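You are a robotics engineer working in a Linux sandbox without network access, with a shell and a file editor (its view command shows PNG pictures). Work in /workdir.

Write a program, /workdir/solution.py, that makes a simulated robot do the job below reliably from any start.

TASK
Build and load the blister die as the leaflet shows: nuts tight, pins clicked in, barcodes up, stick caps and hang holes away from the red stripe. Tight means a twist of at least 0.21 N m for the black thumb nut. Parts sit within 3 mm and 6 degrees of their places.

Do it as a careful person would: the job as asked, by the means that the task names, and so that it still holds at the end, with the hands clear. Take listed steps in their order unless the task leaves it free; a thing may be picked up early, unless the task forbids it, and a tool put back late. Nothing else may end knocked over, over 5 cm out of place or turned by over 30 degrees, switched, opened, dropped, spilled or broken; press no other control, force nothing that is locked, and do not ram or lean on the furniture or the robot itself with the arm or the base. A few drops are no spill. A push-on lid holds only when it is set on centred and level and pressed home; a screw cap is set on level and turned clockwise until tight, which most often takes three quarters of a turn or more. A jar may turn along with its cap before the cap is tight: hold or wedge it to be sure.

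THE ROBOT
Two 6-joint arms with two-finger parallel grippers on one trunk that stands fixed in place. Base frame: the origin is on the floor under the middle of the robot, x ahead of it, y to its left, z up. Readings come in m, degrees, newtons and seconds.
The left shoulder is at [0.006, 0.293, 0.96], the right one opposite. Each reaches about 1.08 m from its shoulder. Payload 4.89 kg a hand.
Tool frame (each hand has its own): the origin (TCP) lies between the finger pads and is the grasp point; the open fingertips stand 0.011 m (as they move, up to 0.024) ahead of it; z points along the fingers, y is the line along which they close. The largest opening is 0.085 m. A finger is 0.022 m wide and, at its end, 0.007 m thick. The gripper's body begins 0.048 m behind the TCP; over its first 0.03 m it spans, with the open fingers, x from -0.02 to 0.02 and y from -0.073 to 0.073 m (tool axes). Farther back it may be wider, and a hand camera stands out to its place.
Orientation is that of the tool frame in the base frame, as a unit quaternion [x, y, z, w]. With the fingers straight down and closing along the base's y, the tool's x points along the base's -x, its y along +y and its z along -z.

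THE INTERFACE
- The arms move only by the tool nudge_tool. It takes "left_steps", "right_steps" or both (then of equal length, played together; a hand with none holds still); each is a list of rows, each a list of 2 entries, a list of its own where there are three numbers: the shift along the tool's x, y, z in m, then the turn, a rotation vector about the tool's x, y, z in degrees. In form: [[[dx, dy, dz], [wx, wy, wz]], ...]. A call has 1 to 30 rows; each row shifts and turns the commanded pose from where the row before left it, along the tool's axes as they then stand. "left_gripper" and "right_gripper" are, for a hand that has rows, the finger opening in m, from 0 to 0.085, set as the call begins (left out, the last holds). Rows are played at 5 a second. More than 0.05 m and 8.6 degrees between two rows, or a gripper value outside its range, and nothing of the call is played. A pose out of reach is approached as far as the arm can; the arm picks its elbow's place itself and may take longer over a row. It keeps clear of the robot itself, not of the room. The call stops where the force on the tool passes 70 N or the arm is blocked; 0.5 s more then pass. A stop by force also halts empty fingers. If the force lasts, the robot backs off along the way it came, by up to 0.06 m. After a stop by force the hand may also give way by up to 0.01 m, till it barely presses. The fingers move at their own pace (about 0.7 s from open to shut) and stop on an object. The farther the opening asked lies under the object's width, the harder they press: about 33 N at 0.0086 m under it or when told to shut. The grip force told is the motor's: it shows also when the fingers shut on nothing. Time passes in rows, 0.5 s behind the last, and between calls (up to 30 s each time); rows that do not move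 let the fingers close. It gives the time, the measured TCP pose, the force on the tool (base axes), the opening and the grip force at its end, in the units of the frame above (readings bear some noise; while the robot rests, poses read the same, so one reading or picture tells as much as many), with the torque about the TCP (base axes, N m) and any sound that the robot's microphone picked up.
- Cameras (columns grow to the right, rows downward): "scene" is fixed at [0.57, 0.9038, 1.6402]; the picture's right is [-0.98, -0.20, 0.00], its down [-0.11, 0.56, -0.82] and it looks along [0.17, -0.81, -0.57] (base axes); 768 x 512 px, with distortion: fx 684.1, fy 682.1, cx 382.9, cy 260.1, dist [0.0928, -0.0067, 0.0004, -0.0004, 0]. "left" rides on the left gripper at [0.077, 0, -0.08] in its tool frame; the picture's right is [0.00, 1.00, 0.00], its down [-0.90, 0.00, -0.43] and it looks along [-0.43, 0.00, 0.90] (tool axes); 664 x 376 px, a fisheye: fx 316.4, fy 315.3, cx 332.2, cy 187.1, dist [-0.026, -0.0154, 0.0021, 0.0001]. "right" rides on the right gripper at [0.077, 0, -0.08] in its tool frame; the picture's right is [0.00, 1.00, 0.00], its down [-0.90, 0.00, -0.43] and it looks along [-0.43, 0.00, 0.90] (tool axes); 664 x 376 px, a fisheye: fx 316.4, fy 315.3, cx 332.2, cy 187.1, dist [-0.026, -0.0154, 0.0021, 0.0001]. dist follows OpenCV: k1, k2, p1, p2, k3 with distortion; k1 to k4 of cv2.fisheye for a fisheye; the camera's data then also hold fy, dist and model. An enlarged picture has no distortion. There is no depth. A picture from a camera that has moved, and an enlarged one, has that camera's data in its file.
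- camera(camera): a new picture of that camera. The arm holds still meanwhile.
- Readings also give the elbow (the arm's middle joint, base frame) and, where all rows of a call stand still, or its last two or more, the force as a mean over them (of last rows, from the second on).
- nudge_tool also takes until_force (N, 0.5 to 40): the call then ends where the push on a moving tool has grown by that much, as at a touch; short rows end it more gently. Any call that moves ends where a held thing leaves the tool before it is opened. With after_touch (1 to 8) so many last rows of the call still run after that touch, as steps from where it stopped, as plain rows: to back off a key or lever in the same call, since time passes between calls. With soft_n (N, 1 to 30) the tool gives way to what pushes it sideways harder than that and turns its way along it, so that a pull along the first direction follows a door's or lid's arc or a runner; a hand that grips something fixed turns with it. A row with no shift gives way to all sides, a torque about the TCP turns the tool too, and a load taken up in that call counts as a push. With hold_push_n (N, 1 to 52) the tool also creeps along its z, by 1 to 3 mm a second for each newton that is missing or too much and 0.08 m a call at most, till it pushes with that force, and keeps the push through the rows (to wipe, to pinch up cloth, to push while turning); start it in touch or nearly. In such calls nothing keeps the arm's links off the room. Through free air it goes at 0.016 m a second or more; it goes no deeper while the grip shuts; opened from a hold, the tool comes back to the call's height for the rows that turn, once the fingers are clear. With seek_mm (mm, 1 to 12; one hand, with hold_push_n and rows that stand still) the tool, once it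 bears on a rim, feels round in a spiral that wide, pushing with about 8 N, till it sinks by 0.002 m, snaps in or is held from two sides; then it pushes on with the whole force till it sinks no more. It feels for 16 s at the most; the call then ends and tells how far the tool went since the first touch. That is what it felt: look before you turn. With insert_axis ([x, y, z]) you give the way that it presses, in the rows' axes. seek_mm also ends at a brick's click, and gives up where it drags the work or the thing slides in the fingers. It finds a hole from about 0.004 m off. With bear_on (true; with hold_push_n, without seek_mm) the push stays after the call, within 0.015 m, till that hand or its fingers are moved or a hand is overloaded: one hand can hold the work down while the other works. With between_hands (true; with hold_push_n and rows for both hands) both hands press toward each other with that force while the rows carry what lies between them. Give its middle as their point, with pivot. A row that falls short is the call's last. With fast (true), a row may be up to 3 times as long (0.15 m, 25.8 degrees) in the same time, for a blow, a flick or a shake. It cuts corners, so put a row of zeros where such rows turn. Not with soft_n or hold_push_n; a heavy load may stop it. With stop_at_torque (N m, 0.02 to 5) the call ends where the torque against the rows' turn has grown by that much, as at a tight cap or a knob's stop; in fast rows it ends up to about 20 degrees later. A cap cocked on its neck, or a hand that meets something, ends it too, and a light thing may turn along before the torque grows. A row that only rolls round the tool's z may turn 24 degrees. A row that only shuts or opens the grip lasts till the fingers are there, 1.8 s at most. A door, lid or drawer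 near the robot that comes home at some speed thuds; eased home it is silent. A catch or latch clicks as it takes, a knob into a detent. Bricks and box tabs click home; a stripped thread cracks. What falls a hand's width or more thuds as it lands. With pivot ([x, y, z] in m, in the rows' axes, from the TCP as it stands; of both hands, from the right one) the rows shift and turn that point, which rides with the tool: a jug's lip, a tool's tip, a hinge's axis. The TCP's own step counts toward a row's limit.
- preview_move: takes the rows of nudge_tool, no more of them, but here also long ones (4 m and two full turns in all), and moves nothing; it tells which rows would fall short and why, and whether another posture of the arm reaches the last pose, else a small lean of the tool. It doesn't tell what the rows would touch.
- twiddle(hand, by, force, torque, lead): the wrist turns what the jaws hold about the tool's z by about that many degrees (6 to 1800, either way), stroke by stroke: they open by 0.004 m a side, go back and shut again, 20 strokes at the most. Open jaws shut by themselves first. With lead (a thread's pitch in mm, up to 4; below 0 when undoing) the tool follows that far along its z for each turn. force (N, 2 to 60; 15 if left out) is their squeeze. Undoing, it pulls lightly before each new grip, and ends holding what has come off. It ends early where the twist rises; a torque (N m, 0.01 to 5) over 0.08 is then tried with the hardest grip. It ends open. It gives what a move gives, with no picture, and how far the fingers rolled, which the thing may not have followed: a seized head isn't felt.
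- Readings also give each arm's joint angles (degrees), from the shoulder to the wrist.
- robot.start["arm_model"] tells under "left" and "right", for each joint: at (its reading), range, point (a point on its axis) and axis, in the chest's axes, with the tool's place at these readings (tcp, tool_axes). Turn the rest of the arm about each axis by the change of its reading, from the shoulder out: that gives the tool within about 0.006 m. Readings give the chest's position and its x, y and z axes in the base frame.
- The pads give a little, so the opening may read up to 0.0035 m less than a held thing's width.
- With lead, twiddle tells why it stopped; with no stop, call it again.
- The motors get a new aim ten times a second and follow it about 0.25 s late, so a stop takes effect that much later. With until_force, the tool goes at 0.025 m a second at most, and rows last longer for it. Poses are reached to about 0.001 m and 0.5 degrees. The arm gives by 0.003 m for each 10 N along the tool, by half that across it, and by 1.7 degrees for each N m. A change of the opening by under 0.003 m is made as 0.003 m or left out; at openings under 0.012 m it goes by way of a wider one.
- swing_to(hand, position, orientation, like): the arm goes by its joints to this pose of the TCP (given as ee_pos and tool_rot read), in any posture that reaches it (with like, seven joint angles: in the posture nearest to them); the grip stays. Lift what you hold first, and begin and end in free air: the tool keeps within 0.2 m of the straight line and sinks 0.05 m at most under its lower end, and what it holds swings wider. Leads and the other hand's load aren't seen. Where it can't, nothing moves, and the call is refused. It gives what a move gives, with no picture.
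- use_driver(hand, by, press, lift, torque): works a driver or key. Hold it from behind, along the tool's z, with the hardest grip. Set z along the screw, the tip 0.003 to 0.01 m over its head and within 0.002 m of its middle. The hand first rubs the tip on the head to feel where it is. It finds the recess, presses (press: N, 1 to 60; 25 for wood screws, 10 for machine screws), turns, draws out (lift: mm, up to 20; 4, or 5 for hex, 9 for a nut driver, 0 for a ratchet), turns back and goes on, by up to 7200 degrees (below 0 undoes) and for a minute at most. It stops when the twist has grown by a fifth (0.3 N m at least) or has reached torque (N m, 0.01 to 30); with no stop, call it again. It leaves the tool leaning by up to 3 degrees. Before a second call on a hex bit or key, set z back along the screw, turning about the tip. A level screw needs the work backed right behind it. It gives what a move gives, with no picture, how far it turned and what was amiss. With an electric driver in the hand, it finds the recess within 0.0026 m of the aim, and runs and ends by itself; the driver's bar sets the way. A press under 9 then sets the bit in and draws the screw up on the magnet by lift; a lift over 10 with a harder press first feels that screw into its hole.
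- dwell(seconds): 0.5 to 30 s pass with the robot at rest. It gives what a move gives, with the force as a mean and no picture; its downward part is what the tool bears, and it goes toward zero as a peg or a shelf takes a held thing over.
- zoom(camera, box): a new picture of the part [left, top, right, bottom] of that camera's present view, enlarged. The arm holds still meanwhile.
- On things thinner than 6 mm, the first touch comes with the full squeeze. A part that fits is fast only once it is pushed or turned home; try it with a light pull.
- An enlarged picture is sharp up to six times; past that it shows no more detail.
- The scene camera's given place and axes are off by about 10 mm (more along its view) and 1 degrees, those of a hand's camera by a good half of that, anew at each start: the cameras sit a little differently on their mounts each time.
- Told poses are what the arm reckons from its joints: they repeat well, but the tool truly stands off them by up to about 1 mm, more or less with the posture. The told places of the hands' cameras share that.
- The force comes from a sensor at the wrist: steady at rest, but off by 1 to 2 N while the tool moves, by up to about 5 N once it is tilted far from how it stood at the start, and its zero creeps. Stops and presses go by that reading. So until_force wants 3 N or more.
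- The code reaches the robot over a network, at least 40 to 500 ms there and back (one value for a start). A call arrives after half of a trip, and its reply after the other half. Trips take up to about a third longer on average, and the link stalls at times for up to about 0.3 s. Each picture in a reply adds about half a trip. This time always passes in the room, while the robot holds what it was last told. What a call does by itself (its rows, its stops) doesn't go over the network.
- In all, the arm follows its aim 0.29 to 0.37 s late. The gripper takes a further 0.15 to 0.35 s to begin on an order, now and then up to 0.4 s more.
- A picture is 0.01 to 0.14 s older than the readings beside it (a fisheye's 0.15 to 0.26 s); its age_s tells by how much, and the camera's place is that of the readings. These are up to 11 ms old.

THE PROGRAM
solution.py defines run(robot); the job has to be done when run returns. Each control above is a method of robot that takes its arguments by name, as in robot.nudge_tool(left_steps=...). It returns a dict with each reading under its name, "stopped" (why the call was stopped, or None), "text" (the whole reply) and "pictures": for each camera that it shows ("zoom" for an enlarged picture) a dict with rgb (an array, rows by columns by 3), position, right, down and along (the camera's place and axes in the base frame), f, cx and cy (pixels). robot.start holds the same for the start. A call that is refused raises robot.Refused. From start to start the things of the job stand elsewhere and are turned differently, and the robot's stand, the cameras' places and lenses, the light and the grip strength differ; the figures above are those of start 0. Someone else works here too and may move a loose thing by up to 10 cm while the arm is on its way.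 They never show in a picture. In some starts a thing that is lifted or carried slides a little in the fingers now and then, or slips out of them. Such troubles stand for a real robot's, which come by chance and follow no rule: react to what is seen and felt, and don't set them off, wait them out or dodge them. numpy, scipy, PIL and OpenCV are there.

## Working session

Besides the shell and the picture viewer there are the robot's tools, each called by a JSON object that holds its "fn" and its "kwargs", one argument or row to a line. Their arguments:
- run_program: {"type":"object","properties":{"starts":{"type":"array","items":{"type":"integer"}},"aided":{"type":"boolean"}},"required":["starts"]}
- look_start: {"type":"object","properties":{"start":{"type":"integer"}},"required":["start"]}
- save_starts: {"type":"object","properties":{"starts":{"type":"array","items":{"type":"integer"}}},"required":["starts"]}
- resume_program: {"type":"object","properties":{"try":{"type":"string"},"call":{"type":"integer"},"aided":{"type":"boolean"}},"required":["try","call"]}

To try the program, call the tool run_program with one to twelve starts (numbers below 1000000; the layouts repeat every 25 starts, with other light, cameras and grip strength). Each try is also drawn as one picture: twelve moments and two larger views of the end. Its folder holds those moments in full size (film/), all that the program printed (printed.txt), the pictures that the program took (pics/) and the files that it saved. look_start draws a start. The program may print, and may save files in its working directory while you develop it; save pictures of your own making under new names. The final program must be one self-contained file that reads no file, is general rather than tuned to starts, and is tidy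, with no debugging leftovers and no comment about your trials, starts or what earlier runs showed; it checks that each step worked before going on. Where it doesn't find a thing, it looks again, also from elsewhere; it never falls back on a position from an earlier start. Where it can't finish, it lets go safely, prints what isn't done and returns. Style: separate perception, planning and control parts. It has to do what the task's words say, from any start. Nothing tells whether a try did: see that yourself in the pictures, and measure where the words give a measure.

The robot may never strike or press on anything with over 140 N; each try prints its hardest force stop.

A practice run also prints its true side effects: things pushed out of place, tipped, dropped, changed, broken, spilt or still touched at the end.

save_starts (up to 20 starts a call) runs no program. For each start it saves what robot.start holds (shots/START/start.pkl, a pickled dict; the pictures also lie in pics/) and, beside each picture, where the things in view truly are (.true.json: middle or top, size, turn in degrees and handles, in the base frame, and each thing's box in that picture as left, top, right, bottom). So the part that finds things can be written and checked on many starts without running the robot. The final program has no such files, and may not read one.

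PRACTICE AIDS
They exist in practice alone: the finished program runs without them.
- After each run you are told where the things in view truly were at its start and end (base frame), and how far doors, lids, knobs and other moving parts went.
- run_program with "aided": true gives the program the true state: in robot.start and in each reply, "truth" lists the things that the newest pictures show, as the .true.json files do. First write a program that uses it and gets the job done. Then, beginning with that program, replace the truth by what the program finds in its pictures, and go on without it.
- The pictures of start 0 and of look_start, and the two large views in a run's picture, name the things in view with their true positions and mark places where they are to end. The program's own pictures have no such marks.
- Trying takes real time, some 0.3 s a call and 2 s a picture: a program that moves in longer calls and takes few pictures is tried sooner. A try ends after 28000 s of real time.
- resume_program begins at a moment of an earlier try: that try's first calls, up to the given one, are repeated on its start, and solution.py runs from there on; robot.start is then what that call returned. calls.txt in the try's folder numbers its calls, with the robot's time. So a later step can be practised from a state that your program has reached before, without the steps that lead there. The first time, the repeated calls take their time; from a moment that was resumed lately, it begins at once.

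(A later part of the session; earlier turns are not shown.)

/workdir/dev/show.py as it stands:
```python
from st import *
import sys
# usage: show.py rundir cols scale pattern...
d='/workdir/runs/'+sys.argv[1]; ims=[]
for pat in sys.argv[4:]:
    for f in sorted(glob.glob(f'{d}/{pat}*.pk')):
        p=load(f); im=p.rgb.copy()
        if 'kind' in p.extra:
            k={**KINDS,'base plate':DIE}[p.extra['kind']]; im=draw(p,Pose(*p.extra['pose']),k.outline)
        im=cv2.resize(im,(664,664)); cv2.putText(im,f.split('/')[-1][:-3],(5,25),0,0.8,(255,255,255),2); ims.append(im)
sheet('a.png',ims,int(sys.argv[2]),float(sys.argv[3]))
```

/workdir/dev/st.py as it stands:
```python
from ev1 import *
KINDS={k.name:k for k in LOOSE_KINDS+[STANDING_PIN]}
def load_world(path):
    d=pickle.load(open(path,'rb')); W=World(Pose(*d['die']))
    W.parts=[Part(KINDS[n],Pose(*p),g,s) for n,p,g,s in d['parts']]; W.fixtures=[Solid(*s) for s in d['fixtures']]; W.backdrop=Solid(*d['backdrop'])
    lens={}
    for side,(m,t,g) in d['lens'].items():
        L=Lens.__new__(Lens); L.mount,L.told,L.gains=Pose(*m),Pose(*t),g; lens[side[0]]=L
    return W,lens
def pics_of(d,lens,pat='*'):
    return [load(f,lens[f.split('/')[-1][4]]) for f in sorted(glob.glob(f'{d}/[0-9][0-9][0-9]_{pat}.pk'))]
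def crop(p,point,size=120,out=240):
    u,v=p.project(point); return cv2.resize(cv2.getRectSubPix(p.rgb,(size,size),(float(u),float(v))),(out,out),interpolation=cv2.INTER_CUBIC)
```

```bash
cd /workdir/dev; head -62 ../runs/016_start39/printed.txt | cut -c1-170; python3 show.py 016_start39 5 0.5 003 004 005 006 007 017 018 019 020 '*seen_home'
```

```text
trouble: a guide pin is no longer where it was seen
got pin t=219.8 d=[-0.5  0.5  0.3] r=[-0.2 -0.   0.2] w=11.9 g=51.7 F=[ 0.3 -0.3 -1.5] T=[0.06, 0.01, 0.01] 
  inhand pin [ 0.4 -0.   0. ] [0. 0. 0.] 0.94
  inhand pin [-2.4 -0.  -1.8] [0.  1.7 0. ] 1.0
  inhand pin [0. 0. 0.] [0. 0. 0.] 0.0
  tool [-174.5   -7.1   17.5] [125.6 -33.7  96.4] 75 (np.float64(0.46015476613327905), np.float64(162.6786928882728), np.float64(20.301374049380396))
  inhand pin [ 0.5  0.  -0. ] [0. 0. 0.] 1.0
  inhand pin [-1.1  0.  -0.9] [ 0.   1.9 -0. ] 0.89
  inhand pin [0. 0. 0.] [0. 0. 0.] 0.0
  seen die [ 0.3 -0.4  0. ] [ 0.   0.  -0.1] 0.64
[20.3, 62.4, 0.0, 113.7, 243.0, 138.0, -162.4]
settled t=230.5 d=[ 0.4  0.7 10.7] r=[ 0.4 -0.3 -0.1] w=11.9 g=51.6 F=[ 3.7  1.5 -2.5] T=[-0.05, -0.08, -0.36] 
  inhand pin [0.5 0.  0. ] [0. 0. 0.] 1.0
  inhand pin [-2.1  0.  -1.4] [0. 4. 0.] 1.0
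  inhand pin [0. 0. 0.] [0. 0. 0.] 0.0
down t=231.9 d=[0.6 0.5 1. ] r=[ 0.2 -0.3 -0. ] w=11.9 g=52.1 F=[ 3.6  1.2 -2.2] T=[-0.03, -0.06, -0.34] 
  seen racked [0. 0. 0.] [0. 0. 0.] 0.0
  seen racked [0. 0. 0.] [0. 0. 0.] 0.0
got pin t=258.7 d=[ 0.5 -0.8  0. ] r=[-0.1  0.4  0. ] w=11.9 g=51.8 F=[-0.3  0.8 -1. ] T=[-0.16, -0.03, 0.04] 
  inhand pin [0.7 0.  0. ] [0. 0. 0.] 1.0
  inhand pin [-1.5 -0.  -1.4] [-0.   0.5  0. ] 1.0
  inhand pin [0. 0. 0.] [0. 0. 0.] 0.0
  tool [-155.5   39.8   18.4] [ 83.7 -83.7  58.6] 70 (np.float64(0.6586523167874889), np.float64(35.05771016921587), np.float64(25.975207778902465))
  inhand pin [1.1 0.  0. ] [0. 0. 0.] 1.0
  inhand pin [-2.1  0.  -1.7] [0.  3.2 0. ] 0.94
  inhand pin [0. 0. 0.] [0. 0. 0.] 0.0
  seen die [-0.6  1.8  0. ] [0.  0.  0.6] 0.69
[25.9, 55.9, 0.0, 72.7, 78.2, 147.8, -35.0]
settled t=272.0 d=[-0.8 -0.2 10.5] r=[-0.1  0.   0. ] w=11.9 g=52.0 F=[-0.1  2.2 -2.8] T=[-0.33, -0.02, 0.07] 
  inhand pin [0.9 0.  0. ] [0. 0. 0.] 1.0
  inhand pin [-1.  0. -1.] [0.  1.4 0. ] 1.0
  inhand pin [0. 0. 0.] [0. 0. 0.] 0.0
down t=273.4 d=[-0.7 -0.3  1. ] r=[-0.1  0.   0. ] w=11.9 g=51.9 F=[-1.2  2.3 -3.8] T=[-0.47, -0.09, 0.24] 
  seen racked [0. 0. 0.] [0. 0. 0.] 0.0
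  seen racked [0. 0. 0.] [0. 0. 0.] 0.0
got pin t=294.9 d=[ 0.5  0.  -0.6] r=[ 0.3  0.1 -0.1] w=11.9 g=51.9 F=[ 0.7  0.5 -1.1] T=[-0.09, 0.11, -0.01] 
  inhand spin [-0.2  0.  -0. ] [0. 0. 0.] 0.92
  inhand spin [ 1.1  0.  -2.2] [ 0.   0.8 -0. ] 0.92
  inhand spin [0. 0. 0.] [0. 0. 0.] 0.0
  inhand spin [-0.3 -0.   0. ] [0. 0. 0.] 1.0
  inhand spin [ 0.8  0.  -1.8] [ 0.   1.2 -0. ] 1.0
  inhand spin [0. 0. 0.] [0. 0. 0.] 0.0
  seen board [-0.7 -0.1  0. ] [0.  0.  0.1] 0.9
settled t=302.8 d=[-1.   0.2 10.5] r=[-0.1  0.  -0.1] w=11.9 g=51.5 F=[ 0.1  0.7 -0.1] T=[-0.1, 0.05, -0.02] 
down t=304.1 d=[-0.6  0.2  7.4] r=[-0.1  0.  -0.1] w=11.9 g=52.3 F=[1.2 0.4 0.8] T=[-0.04, 0.22, 0.01] ["stopped in row 3 (right hand): the force on the tool changed by a
 push t=305.7 d=[-0.6  0.2  7.5] r=[-0.1  0.  -0.1] w=11.9 g=52.1 F=[0.9 0.4 2.4] T=[-0.08, 0.18, 0.01] 
 push t=307.2 d=[-0.6  0.2  7.4] r=[-0.1  0.  -0.1] w=11.9 g=51.9 F=[0.5 0.3 4. ] T=[-0.08, 0.18, 0.0] 
 push t=308.8 d=[-0.6  0.2  6.9] r=[-0.1  0.  -0.1] w=11.9 g=52.0 F=[-0.3 -0.1  5.8] T=[-0.03, 0.17, 0.01] 
 push t=310.3 d=[-0.7  0.3  6.8] r=[-0.1 -0.1 -0.1] w=11.9 g=51.6 F=[-0.9 -0.3  8.1] T=[-0.01, 0.21, 0.0] 
 push t=311.9 d=[-0.7  0.3  6.6] r=[-0.1 -0.1 -0.1] w=11.9 g=51.8 F=[-1.7 -0.5  9.6] T=[0.01, 0.18, 0.0] 
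 push t=313.4 d=[-0.7  0.3  6.4] r=[-0.1 -0.1 -0.1] w=11.9 g=52.0 F=[-2.4 -0.3 11.4] T=[-0.02, 0.17, 0.0] 
 push t=315.0 d=[-0.6  0.1  6.1] r=[-0.1 -0.1 -0.1] w=11.9 g=52.1 F=[-2.7 -0.4 13.3] T=[-0.02, 0.22, 0.0] 
 push t=316.5 d=[-0.5  0.1  6. ] r=[-0.1 -0.1 -0.1] w=11.9 g=51.9 F=[-3.  -0.6 15. ] T=[-0.02, 0.24, 0.0] 
 push t=318.1 d=[-0.3  0.1  5.7] r=[-0.1 -0.1 -0.1] w=11.9 g=51.4 F=[-3.  -0.5 17.1] T=[-0.04, 0.26, -0.01] 
 push t=319.6 d=[-0.2  0.3  4.6] r=[-0.1 -0.1 -0.1] w=11.9 g=52.3 F=[-3.3 -0.4 17. ] T=[-0.07, 0.28, 0.0] 
  seen home [2.2 0.3 0. ] [0. 0. 0.] 0.82
  seen home [-1.  -0.2  7.5] [0. 0. 0.] 0.97
got pin t=340.5 d=[-0.2 -0.   0. ] r=[-0.  -0.2 -0.1] w=11.9 g=51.9 F=[-0.5  0.9 -1.1] T=[-0.13, -0.04, -0.01] 
  inhand spin [-0.5 -0.   0. ] [0. 0. 0.] 1.0
  inhand spin [ 1.1 -0.  -2.6] [ 0.   2.6 -0. ] 1.0
  inhand spin [0. 0. 0.] [0. 0. 0.] 0.0
  inhand spin [-0.4  0.   0. ] [0. 0. 0.] 1.0
```

View /workdir/out/a.png

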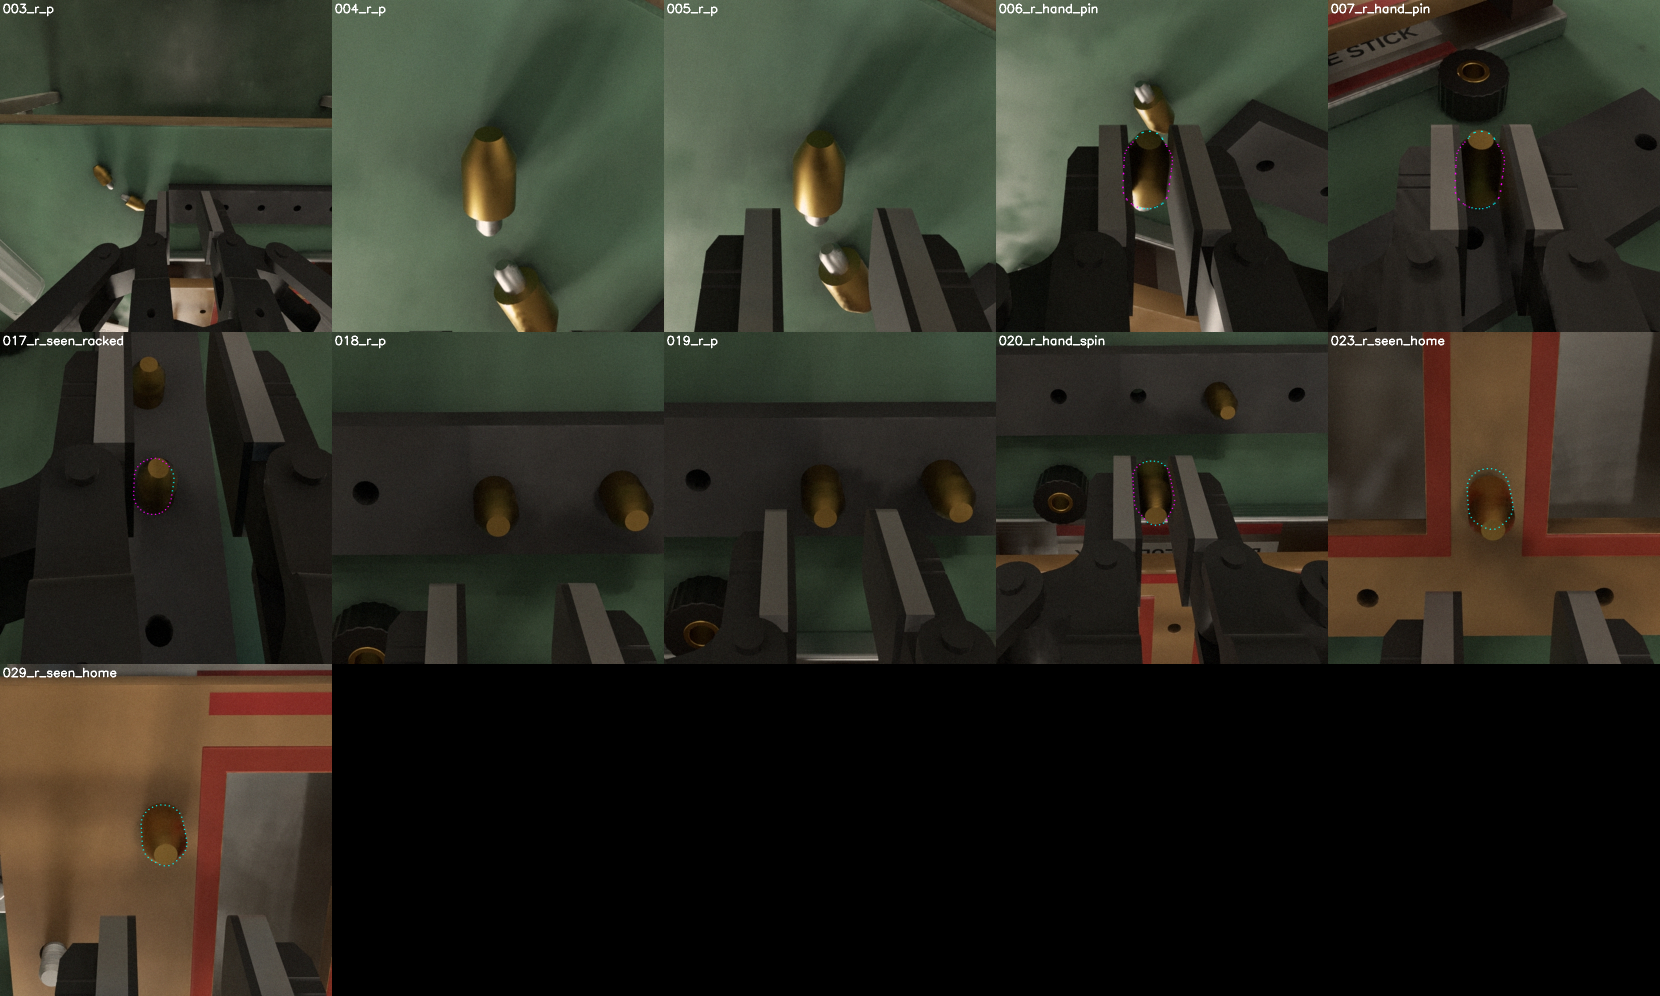

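```bash
cd /workdir/dev; ls -la . src exp; wc -l src/*.py exp/*.py; cat build.sh
```

```text
.:
total 172
drwxr-xr-x 4 agent agent  4096 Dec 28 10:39 .
drwxr-xr-x 9 agent agent  4096 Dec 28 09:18 ..
-rw-r--r-- 1 agent agent  2453 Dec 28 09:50 ba.py
-rw-r--r-- 1 agent agent  2060 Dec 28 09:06 base0.py
-rwxr-xr-x 1 agent agent   305 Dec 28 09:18 build.sh
-rw-r--r-- 1 agent agent  1003 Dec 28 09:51 cal1.py
-rw-r--r-- 1 agent agent  2310 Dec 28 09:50 cal2.py
-rw-r--r-- 1 agent agent  2620 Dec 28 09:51 cal3.py
-rw-r--r-- 1 agent agent  1073 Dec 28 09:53 cal4.py
-rw-r--r-- 1 agent agent  1282 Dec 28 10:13 dies.py
-rw-r--r-- 1 agent agent  2603 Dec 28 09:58 ev1.py
-rw-r--r-- 1 agent agent  1415 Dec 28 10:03 ev2.py
drwxr-xr-x 2 agent agent  4096 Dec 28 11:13 exp
-rw-r--r-- 1 agent agent  1266 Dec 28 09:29 geo1.py
-rw-r--r-- 1 agent agent  2934 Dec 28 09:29 geo2.py
-rw-r--r-- 1 agent agent  1098 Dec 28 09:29 geo3.py
-rw-r--r-- 1 agent agent  1186 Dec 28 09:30 geo4.py
-rw-r--r-- 1 agent agent  1788 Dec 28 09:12 kin0.py
-rw-r--r-- 1 agent agent 67587 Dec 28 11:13 lib.py
-rw-r--r-- 1 agent agent   786 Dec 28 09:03 montage.py
-rw-r--r-- 1 agent agent  2470 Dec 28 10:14 pl1.py
-rw-r--r-- 1 agent agent   531 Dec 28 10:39 show.py
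drwxr-xr-x 2 agent agent  4096 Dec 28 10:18 src
-rw-r--r-- 1 agent agent   780 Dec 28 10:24 st.py
-rw-r--r-- 1 agent agent   692 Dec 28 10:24 t.py
-rw-r--r-- 1 agent agent  3540 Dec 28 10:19 tools.py

exp:
total 44
drwxr-xr-x 2 agent agent 4096 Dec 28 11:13 .
drwxr-xr-x 4 agent agent 4096 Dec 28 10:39 ..
-rw-r--r-- 1 agent agent 2140 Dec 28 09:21 calib0.py
-rw-r--r-- 1 agent agent 3381 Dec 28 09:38 data1.py
-rw-r--r-- 1 agent agent 3756 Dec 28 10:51 dbg.py
-rw-r--r-- 1 agent agent 1486 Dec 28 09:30 grip1.py
-rw-r--r-- 1 agent agent 1299 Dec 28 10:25 m1.py
-rw-r--r-- 1 agent agent 1145 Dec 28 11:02 m2.py
-rw-r--r-- 1 agent agent 1530 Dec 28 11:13 m3.py
-rw-r--r-- 1 agent agent  412 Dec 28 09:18 survey.py
-rw-r--r-- 1 agent agent  255 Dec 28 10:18 sv.py

src:
total 104
drwxr-xr-x 2 agent agent  4096 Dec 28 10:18 .
drwxr-xr-x 4 agent agent  4096 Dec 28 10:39 ..
-rw-r--r-- 1 agent agent   431 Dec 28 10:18 00_header.py
-rw-r--r-- 1 agent agent  6338 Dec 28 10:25 10_geometry.py
-rw-r--r-- 1 agent agent  4693 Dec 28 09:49 20_camera.py
-rw-r--r-- 1 agent agent  9048 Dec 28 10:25 30_fit.py
-rw-r--r-- 1 agent agent  6487 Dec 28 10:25 35_parts.py
-rw-r--r-- 1 agent agent  5892 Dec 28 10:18 40_find.py
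-rw-r--r-- 1 agent agent  6291 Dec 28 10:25 45_world.py
-rw-r--r-- 1 agent agent  2851 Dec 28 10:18 50_kin.py
-rw-r--r-- 1 agent agent  6299 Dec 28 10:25 55_grips.py
-rw-r--r-- 1 agent agent  2177 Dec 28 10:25 57_relay.py
-rw-r--r-- 1 agent agent  2477 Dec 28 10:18 60_paths.py
-rw-r--r-- 1 agent agent  4209 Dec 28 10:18 70_control.py
-rw-r--r-- 1 agent agent 10394 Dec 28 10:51 75_handling.py
   14 src/00_header.py
  181 src/10_geometry.py
  103 src/20_camera.py
  188 src/30_fit.py
  131 src/35_parts.py
  110 src/40_find.py
  129 src/45_world.py
   52 src/50_kin.py
  137 src/55_grips.py
   39 src/57_relay.py
   43 src/60_paths.py
   99 src/70_control.py
  214 src/75_handling.py
   38 exp/calib0.py
   59 exp/data1.py
   60 exp/dbg.py
   24 exp/grip1.py
   22 exp/m1.py
   20 exp/m2.py
   23 exp/m3.py
    7 exp/survey.py
    5 exp/sv.py
 1698 total
#!/bin/bash
# usage: build.sh [experiment file]
cd /workdir/dev
cat src/*.py > /workdir/dev/lib.py
cp lib.py /workdir/solution.py
if [ -n "$1" ]; then for f in "$@"; do cat $f >> /workdir/solution.py; done; fi
python3 -m py_compile /workdir/solution.py && echo built $(wc -l < /workdir/solution.py) lines
```

```bash
cd /workdir/dev; cat src/00_header.py src/10_geometry.py src/20_camera.py src/30_fit.py
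```

```text
"""Builds and loads the blister die.

The file has five parts: geometry, perception, planning, control and the job.
Lengths are in metres and angles in degrees, in the robot's base frame.
"""
from dataclasses import dataclass, field, replace
from itertools import count, islice, product

import cv2
import numpy as np
from scipy import ndimage
from scipy.optimize import least_squares
from scipy.spatial.transform import Rotation


# ----------------------------------------------------------------------------
# Geometry
# ----------------------------------------------------------------------------

MM = 0.001
TABLE = 0.740
UP = np.array([0.0, 0.0, 1.0])
HAND_DOWN = np.diag([-1.0, 1.0, -1.0])


def vec(*values):
    return np.array(values, float)


def mm(*values):
    return vec(*values) * MM


def unit(v):
    return v / np.linalg.norm(v)


def wrap(angle, period=360.0):
    return (angle + period / 2) % period - period / 2


def heading(angle):
    return vec(np.cos(np.radians(angle)), np.sin(np.radians(angle)), 0.0)


def bearing(v):
    return float(np.degrees(np.arctan2(v[1], v[0])))


def turn(rotvec):
    return Rotation.from_rotvec(rotvec, degrees=True).as_matrix()


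def turn_of(R):
    return Rotation.from_matrix(R).as_rotvec(degrees=True)


def spin(angle):
    return turn(UP * angle)


@dataclass(frozen=True, eq=False)
class Pose:
    """A rigid placement; `a @ b` chains two, and `a(points)` maps points."""
    p: np.ndarray
    R: np.ndarray

    @staticmethod
    def level(x, y, z, yaw=0.0):
        return Pose(vec(x, y, z), spin(yaw))

    def __matmul__(self, other):
        return Pose(self.p + self.R @ other.p, self.R @ other.R)

    def __call__(self, points):
        return np.asarray(points) @ self.R.T + self.p

    @property
    def inv(self):
        return Pose(-self.R.T @ self.p, self.R.T)

    @property
    def yaw(self):
        return bearing(self.R[:, 0])

    @property
    def lean(self):
        return float(np.degrees(np.arccos(min(1.0, abs(self.R[2, 2])))))

    @property
    def levelled(self):
        return Pose.level(*self.p, self.yaw)

    def shifted(self, shift):
        return Pose(self.p + shift, self.R)

    def raised(self, height):
        return self.shifted(UP * height)

    def at_height(self, z):
        return self.raised(z - self.p[2])

    def backed(self, distance):
        return self.shifted(-distance * self.R[:, 2])

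    def gap(self, other):
        """Distance and angle to another pose."""
        return np.linalg.norm(self.p - other.p), np.linalg.norm(turn_of(self.R.T @ other.R))


def hand_pose(p, yaw=0.0, tilt=0.0):
    """Fingers down, the camera behind the heading `yaw`, the fingertips swung ahead by `tilt`."""
    return Pose(np.asarray(p, float), spin(yaw) @ turn(vec(0, -tilt, 0)) @ HAND_DOWN)


def box_corners(low, high):
    return np.array([[x, y, z] for x in (low[0], high[0]) for y in (low[1], high[1]) for z in (low[2], high[2])])


@dataclass(frozen=True, eq=False)
class Solid:
    """A body made of boxes, each with its middle, its axes and its half sizes."""
    middles: np.ndarray
    axes: np.ndarray
    halves: np.ndarray

    @staticmethod
    def of(*boxes):
        """From boxes that are given by their low and high corners."""
        low, high = np.moveaxis(np.array(boxes, float).reshape(-1, 2, 3), 1, 0)
        return Solid((low + high) / 2, np.tile(np.eye(3), (len(low), 1, 1)), np.abs(high - low) / 2)

    @staticmethod
    def union(solids):
        solids = [Solid.of(), *solids]
        return Solid(*(np.concatenate([getattr(s, name) for s in solids]) for name in ("middles", "axes", "halves")))

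    def at(self, pose):
        return Solid(pose(self.middles), pose.R @ self.axes, self.halves)

    def grown(self, margin):
        return Solid(self.middles, self.axes, self.halves + margin)

    def near(self, point, radius):
        kept = np.linalg.norm(self.middles - point, axis=1) - np.linalg.norm(self.halves, axis=1) < radius
        return Solid(self.middles[kept], self.axes[kept], self.halves[kept])

    @property
    def corners(self):
        local = self.halves[:, None] * box_corners(-np.ones(3), np.ones(3))
        return (local @ self.axes.swapaxes(1, 2) + self.middles[:, None]).reshape(-1, 3)

    def distance(self, points):
        """How far each point lies outside the body."""
        local = np.einsum("bij,...bi->...bj", self.axes, np.asarray(points)[..., None, :] - self.middles)
        return (np.abs(local) - self.halves).max(-1).min(-1, initial=1.0)

    def clearance(self, other):
        """The gap to another body by separating axes; negative where they overlap."""
        apart = other.middles[None] - self.middles[:, None]
        spans = [np.einsum("bij,bj->bi", np.abs(s.axes), s.halves) for s in (self, other)]
        rough = (np.abs(apart) - spans[0][:, None] - spans[1][None]).max(-1)
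        a, b = np.nonzero(rough < 0.03)
        mine, theirs = self.axes[a].swapaxes(1, 2), other.axes[b].swapaxes(1, 2)
        crossed = np.cross(mine[:, :, None], theirs[:, None]).reshape(-1, 9, 3)
        crossed /= np.maximum(np.linalg.norm(crossed, axis=2, keepdims=True), 1e-6)
        ways = np.concatenate([mine, theirs, crossed], 1)
        gaps = (np.abs(ways @ apart[a, b][..., None]) - np.abs(ways @ self.axes[a]) @ self.halves[a][..., None]
                - np.abs(ways @ other.axes[b]) @ other.halves[b][..., None])[..., 0]
        gaps[np.linalg.norm(ways, axis=2) < 0.5] = -1.0
        return float(gaps.max(1, initial=-1.0).min(initial=0.03))


def fingertip(opening):
    """How far the fingertips stand ahead of the tool centre point; they swing on links."""
    return -0.0329 + np.sqrt(0.0572 ** 2 - (opening / 2 - 0.0053) ** 2)


HAND_BOXES_IN_VIEW = 8


def hand_boxes(opening, margin=0.0):
    """The hand as boxes (low and high corner) in the tool frame: fingers first, then body, camera and wrist."""
    inner, tip = opening / 2, fingertip(opening)
    finger = [((-0.011, inner, tip - 0.038), (0.011, inner + 0.0075, tip)),
              ((-0.0075, inner + 0.007, tip - 0.040), (0.0075, inner + 0.0135, tip - 0.006)),
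              ((-0.0135, max(0.0, inner - 0.003), tip - 0.058), (0.0135, inner + 0.029, tip - 0.040)),
              ((-0.0195, 0.0, -0.095), (0.0195, min(0.073, 0.055 + 0.45 * inner), tip - 0.058))]
    boxes = [(vec(*low), vec(*high)) for low, high in finger]
    boxes += [(vec(low[0], -high[1], low[2]), vec(high[0], -low[1], high[2])) for low, high in finger]
    boxes += [(vec(-0.038, -0.040, -0.30), vec(0.038, 0.040, -0.085)),
              (vec(0.038, -0.020, -0.125), vec(0.103, 0.020, -0.072)),
              (vec(-0.060, -0.018, -0.125), vec(-0.038, 0.018, -0.078))]
    return [(low - margin, high + margin) for low, high in boxes]


# ----------------------------------------------------------------------------
# Perception: pictures
# ----------------------------------------------------------------------------

def contrast(a, b):
    return (a - b) / (a + b + 16.0)


# Each cue: how it is got from red, green and blue, and the least fall over two pixels that counts as an edge.
CUES = {
    "red": (lambda r, g, b: contrast(r, g), 0.02),
    "yellow": (lambda r, g, b: contrast((r + g) / 2, b), 0.03),
    "light": (lambda r, g, b: np.log(r + g + b + 40.0), 0.04),
    "white": (lambda r, g, b: np.log(np.minimum(r, b) + 14.0), 0.04),
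}


def sample(image, pixels):
    pixels = pixels.astype(np.float32)
    return cv2.remap(image, pixels[..., 0], pixels[..., 1], cv2.INTER_LINEAR, borderMode=cv2.BORDER_REPLICATE)


class Picture:
    """An enlarged (pinhole) hand-camera picture, with the place it was taken from."""

    def __init__(self, data, lens, opening):
        self.rgb = data["rgb"]
        self.f, self.centre = data["f"], vec(data["cx"], data["cy"])
        self.lens, self.opening = lens, opening
        self.tool = Lens.told_pose(data) @ lens.told.inv
        self.cache = {}

    def cue(self, name):
        if name not in self.cache:
            smooth = cv2.GaussianBlur(self.rgb * self.lens.gains, (0, 0), max(0.7, self.f / 1400))
            self.cache[name] = CUES[name][0](*cv2.split(smooth))
        return self.cache[name]

    def shows(self, pixels):
        """Whether these pixels lie in the picture and aren't hidden by the hand."""
        if "clear" not in self.cache:
            clear = np.zeros(self.rgb.shape[:2], np.uint8)
            clear[2:-2, 2:-2] = 1
            for low, high in hand_boxes(self.opening, margin=1.5 * MM)[:HAND_BOXES_IN_VIEW]:
                corners = self.project(box_corners(low, high), self.lens.mount)
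                cv2.fillConvexPoly(clear, cv2.convexHull(np.clip(corners, -3e4, 3e4).astype(np.int32)), 0)
            self.cache["clear"] = clear
        clear = self.cache["clear"]
        u, v = np.moveaxis(np.clip(np.rint(pixels), 0, vec(*clear.shape[::-1]) - 1).astype(int), -1, 0)
        return clear[v, u] > 0

    @property
    def pose(self):
        return self.tool @ self.lens.mount

    def project(self, points, pose=None):
        q = (pose or self.pose).inv(points)
        return q[..., :2] / np.maximum(q[..., 2:], 1e-4) * self.f + self.centre

    def on_plane(self, pixels, z):
        pixels = (np.asarray(pixels, float) - self.centre) / self.f
        pose = self.pose
        rays = np.concatenate([pixels, np.ones_like(pixels[..., :1])], -1) @ pose.R.T
        return pose.p + rays * ((z - pose.p[2]) / rays[..., 2:])


class Lens:
    """A hand camera: its told mount, the mount found by calibration, its colour cast and its fisheye."""
    MAT_COLOUR = vec(0.755, 1.0, 0.80)

    def __init__(self, start, side):
        data, model = start["pictures"][side], start["arm_model"][side]
        axes = Rotation.from_matrix(np.array(model["tool_axes"]).T).as_matrix()
        self.told = Pose(np.array(start[side + "_ee_pos"]), axes).inv @ self.told_pose(data)
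        self.mount, self.gains = self.told, np.ones(3, np.float32)
        self.focal, self.centre = vec(data["f"], data["fy"]), vec(data["cx"], data["cy"])
        self.dist, self.size = np.asarray(data["dist"]), vec(*data["rgb"].shape[1::-1])

    @staticmethod
    def told_pose(data):
        axes = np.stack([data["right"], data["down"], data["along"]], 1)
        return Pose(np.array(data["position"]), Rotation.from_matrix(axes).as_matrix())

    def balance(self, picture):
        """Takes the colour cast from a picture that mostly shows the green mat."""
        colours = cv2.blur(picture.rgb, (5, 5))[60:420:4, 40:-40:4].reshape(-1, 3) + 1.0
        ratios = colours / colours[:, 1:2]
        greener = ratios[ratios[:, 0] <= np.median(ratios[:, 0])]
        self.gains = (self.MAT_COLOUR / np.median(greener, 0)).astype(np.float32)

    def box_round(self, tool, points, least=56):
        """The square part of the fisheye view that shows `points` when the hand is at `tool`."""
        q = (tool @ self.mount).inv(np.atleast_2d(points))
        r = np.maximum(np.hypot(q[:, 0], q[:, 1]), 1e-9)
        theta = np.arctan2(r, q[:, 2])
        bent = theta * np.polyval([*self.dist[::-1], 1.0], theta ** 2)
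        pixels = q[:, :2] * (bent / r)[:, None] * self.focal + self.centre
        low, high = pixels.min(0), pixels.max(0)
        half = np.minimum(max((high - low).max(), least), self.size) / 2
        middle = np.clip((low + high) / 2, half, self.size - half)
        return [int(round(v)) for v in (*(middle - half), *(middle + half))]


# ----------------------------------------------------------------------------
# Perception: fitting a part's edges to pictures
# ----------------------------------------------------------------------------

@dataclass
class Edges:
    """Points on edges, each with its edge's direction and the way out of the side where `cue` is high."""
    cue: str
    points: np.ndarray
    along: np.ndarray
    outward: np.ndarray


def line_edges(cue, a, b, outward, step=2 * MM, trim=1 * MM):
    length = np.linalg.norm(b - a)
    places = np.linspace(trim, length - trim, max(3, int(length / step)))[:, None]
    along = np.tile(unit(b - a), (len(places), 1))
    return Edges(cue, a + places * along, along, np.tile(outward, (len(places), 1)))


def rectangle_edges(cue, middle, size, step=2 * MM, inward=False):
    """A level rectangle with the cue high inside it, or outside if `inward`."""
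    x, y = vec(size[0] / 2, 0, 0), vec(0, size[1] / 2, 0)
    return [line_edges(cue, middle + out - side, middle + out + side, unit(out) * (-1 if inward else 1),
                       min(step, np.linalg.norm(side) / 4))
            for out, side in ((x, y), (-x, y), (y, x), (-y, x))]


def circle_edges(cue, middle, radius, samples=24, inward=False):
    angles = np.arange(samples) * 2 * np.pi / samples
    out = np.stack([np.cos(angles), np.sin(angles), 0 * angles], 1)
    return Edges(cue, middle + radius * out, np.cross(UP, out), -out if inward else out)


def flank_edges(cue, start, end, radius, eye):
    """The two sides of a cylinder round the x axis, as seen from `eye`."""
    middle, half = np.arctan2(eye[2], eye[1]), np.arccos(min(1.0, radius / np.hypot(eye[1], eye[2])))
    sides = [vec(0, np.cos(middle + a), np.sin(middle + a)) for a in (-half, half)]
    return [line_edges(cue, vec(start, 0, 0) + radius * out, vec(end, 0, 0) + radius * out, out) for out in sides]


def band_edges(cue, place, radius, eye, samples=16):
    """The near side of a ring round the x axis, where the cue falls along x."""
    angles = np.arctan2(eye[2], eye[1]) + np.linspace(-1.0, 1.0, samples)
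    out = np.stack([0 * angles, np.cos(angles), np.sin(angles)], 1)
    ahead = np.tile(vec(1, 0, 0), (samples, 1))
    return Edges(cue, place * ahead + radius * out, np.cross(ahead, out), ahead)


def silhouette(cue, corners, eye, step=2 * MM, inward=False):
    """The outline of the convex solid with these corners, as seen from `eye`."""
    middle = corners.mean(0)
    view = unit(middle - eye)
    across = np.linalg.svd(view[None])[2][1:]
    flat = (corners - eye) @ across.T / ((corners - eye) @ view)[:, None]
    ring = corners[cv2.convexHull(flat.astype(np.float32), returnPoints=False)[:, 0]]
    sides = np.roll(ring, -1, 0) - ring
    ends = np.cumsum(np.linalg.norm(np.cross(sides, view), axis=1))
    places = np.arange(step / 2, ends[-1], step)
    side = np.searchsorted(ends, places)
    points = ring[side] + sides[side] * (1 - (ends[side] - places) / np.diff(ends, prepend=0)[side])[:, None]
    along = sides[side] / np.linalg.norm(sides[side], axis=1, keepdims=True)
    outward = np.cross(along, view)
    outward *= np.sign(((points - middle) * outward).sum(1, keepdims=True))
    return Edges(cue, points, along, -outward if inward else outward)


def turned_corners(profile, samples=32):
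    """Corners of a solid of revolution about the x axis; `profile` lists (place, radius) in mm."""
    angles = np.arange(samples) * 2 * np.pi / samples
    rings = [np.stack([np.full(samples, place), r * np.cos(angles), r * np.sin(angles)], 1) for place, r in profile]
    return np.concatenate(rings) * MM


@dataclass
class Matches:
    """Model points with the picture lines on which their edges were found."""
    picture: Picture
    points: np.ndarray
    normals: np.ndarray
    offsets: np.ndarray
    found: np.ndarray

    def misses(self, pose, camera=None):
        """How far, in pixels, the model at `pose` lies from the edges found."""
        pixels = self.picture.project(pose(self.points[self.found]), camera)
        return (pixels * self.normals[self.found]).sum(1) - self.offsets[self.found]


def match_edges(picture, pose, edges, search):
    """Looks across each edge, `search` metres either way, for the steepest fall of its cue."""
    depth = picture.pose.inv(pose.p)[2]
    reach = int(np.clip(search * picture.f / max(depth, 0.05), 3, 80)) + 2
    steps = np.arange(-reach, reach + 1, dtype=float)
    rows = []
    for edge in edges:
        pixels = picture.project(pose(edge.points))
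        along = picture.project(pose(edge.points + 1e-4 * edge.along)) - pixels
        along /= np.maximum(np.linalg.norm(along, axis=1, keepdims=True), 1e-9)
        normals = along[:, ::-1] * vec(1, -1)
        out = picture.project(pose(edge.points + 1e-4 * edge.outward)) - pixels
        normals *= np.where((normals * out).sum(1) < 0, -1, 1)[:, None]
        seen = picture.shows(pixels)
        if not seen.any():
            continue
        pixels, normals, along = pixels[seen], normals[seen], along[seen]
        track = pixels[:, None] + steps[None, :, None] * normals[:, None]
        image, least = picture.cue(edge.cue), CUES[edge.cue][1]
        profile = sum(sample(image, track + side * along[:, None]) for side in (-1.5, 0, 1.5)) / 3
        fall = (profile[:, :-2] - profile[:, 2:]) * picture.shows(track[:, 1:-1])
        best = np.argmax((fall * (1 - 0.5 * (steps[1:-1] / reach) ** 2))[:, 1:-1], 1) + 1
        before, peak, after = (fall[np.arange(len(best)), best + k] for k in (-1, 0, 1))
        shift = np.clip(0.5 * (before - after) / np.minimum(before - 2 * peak + after, -1e-9), -1, 1)
        offsets = (pixels * normals).sum(1) + steps[best + 1] + shift
        rows.append((edge.points[seen], normals, offsets, peak > least / max(1.0, picture.f / 1200)))
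    if not rows:
        return Matches(picture, np.zeros((0, 3)), np.zeros((0, 2)), np.zeros(0), np.zeros(0, bool))
    return Matches(picture, *(np.concatenate(column) for column in zip(*rows)))


def robust_solve(misses, unknowns, scale, prior=None):
    """Gauss-Newton on `misses(x)` that gives little weight to those beyond `scale`."""
    x, step = np.zeros(unknowns), 0.01
    prior = np.diag(1e-3 + (np.zeros(unknowns) if prior is None else np.asarray(prior)))
    base = misses(x)
    slopes = np.stack([(misses(step * e) - base) / step for e in np.eye(unknowns)], 1)
    for width in scale * vec(3, 2, 1.5, 1, 1, 1):
        now = base + slopes @ x
        weighted = slopes / (1 + (now / width) ** 2)[:, None] ** 2
        x = x - np.linalg.solve(weighted.T @ slopes + prior, weighted.T @ now + prior @ x)
    return x


LEVEL = np.eye(6)[[0, 1, 5]]
LEVEL_ANY_HEIGHT = np.eye(6)[[0, 1, 2, 5]]
SHIFT_LEVEL = np.eye(6)[[0, 1]]
IN_THE_GRIP = np.eye(6)[[0, 2, 4]]
ANY_WAY = np.eye(6)


def nudged(pose, change):
    """The pose after a shift (mm) and a turn (degrees) in its own axes."""
    return pose @ Pose(change[:3] * MM, turn(change[3:]))


def fit_edges(pictures, pose, outline, freedom=LEVEL, search=6 * MM, tolerance=0.6 * MM):
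    """Moves `pose` within `freedom` till `outline(eye)` lies on the pictures' edges.

    Returns the pose and the share of the visible outline that was found there."""
    share = 0.0
    for width in np.geomspace(search, 1.0 * MM, 5):
        matches = [match_edges(p, pose, outline(pose.inv(p.pose.p)), width) for p in pictures]
        scales = [m.picture.pose.inv(pose.p)[2] / m.picture.f / MM for m in matches]
        if sum(m.found.sum() for m in matches) < 4 * len(freedom):
            return pose, 0.0

        def misses(x, start=pose):
            moved = nudged(start, x @ freedom)
            return np.concatenate([m.misses(moved) * s for m, s in zip(matches, scales)])

        x = robust_solve(misses, len(freedom), 0.45 * width / MM, np.full(len(freedom), 0.02))
        share = (np.abs(misses(x)) < max(tolerance / MM, 1.7 * max(scales))).sum() / sum(len(m.found) for m in matches)
        pose = nudged(pose, x @ freedom)
    return pose, share


def calibrate(lens, pictures, pose, outline):
    """Finds the camera's true mount from pictures of one level part; returns the part's pose and the misfit."""
    misfit = np.inf
    matches = []
    for picture in pictures:
        place, share = fit_edges([picture], pose, outline, LEVEL, 16 * MM)
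        place, share = fit_edges([picture], place, outline, LEVEL_ANY_HEIGHT, 5 * MM)
        if share > 0.6:
            matches.append(match_edges(picture, place, outline(place.inv(picture.pose.p)), 1.5 * MM))
    if len(matches) < 4:
        return pose, misfit
    for scale in (30.0, 4.0, 1.0, 0.7):
        def misses(x):
            mount, place = nudged(lens.mount, x[:6]), nudged(pose, x[6:] @ LEVEL)
            return np.concatenate([m.misses(place, m.picture.tool @ mount) for m in matches])

        x = robust_solve(misses, 9, scale)
        misfit = float(np.percentile(np.abs(misses(x)), 80))
        lens.mount, pose = nudged(lens.mount, x[:6]), nudged(pose, x[6:] @ LEVEL)
    return pose, misfit
```

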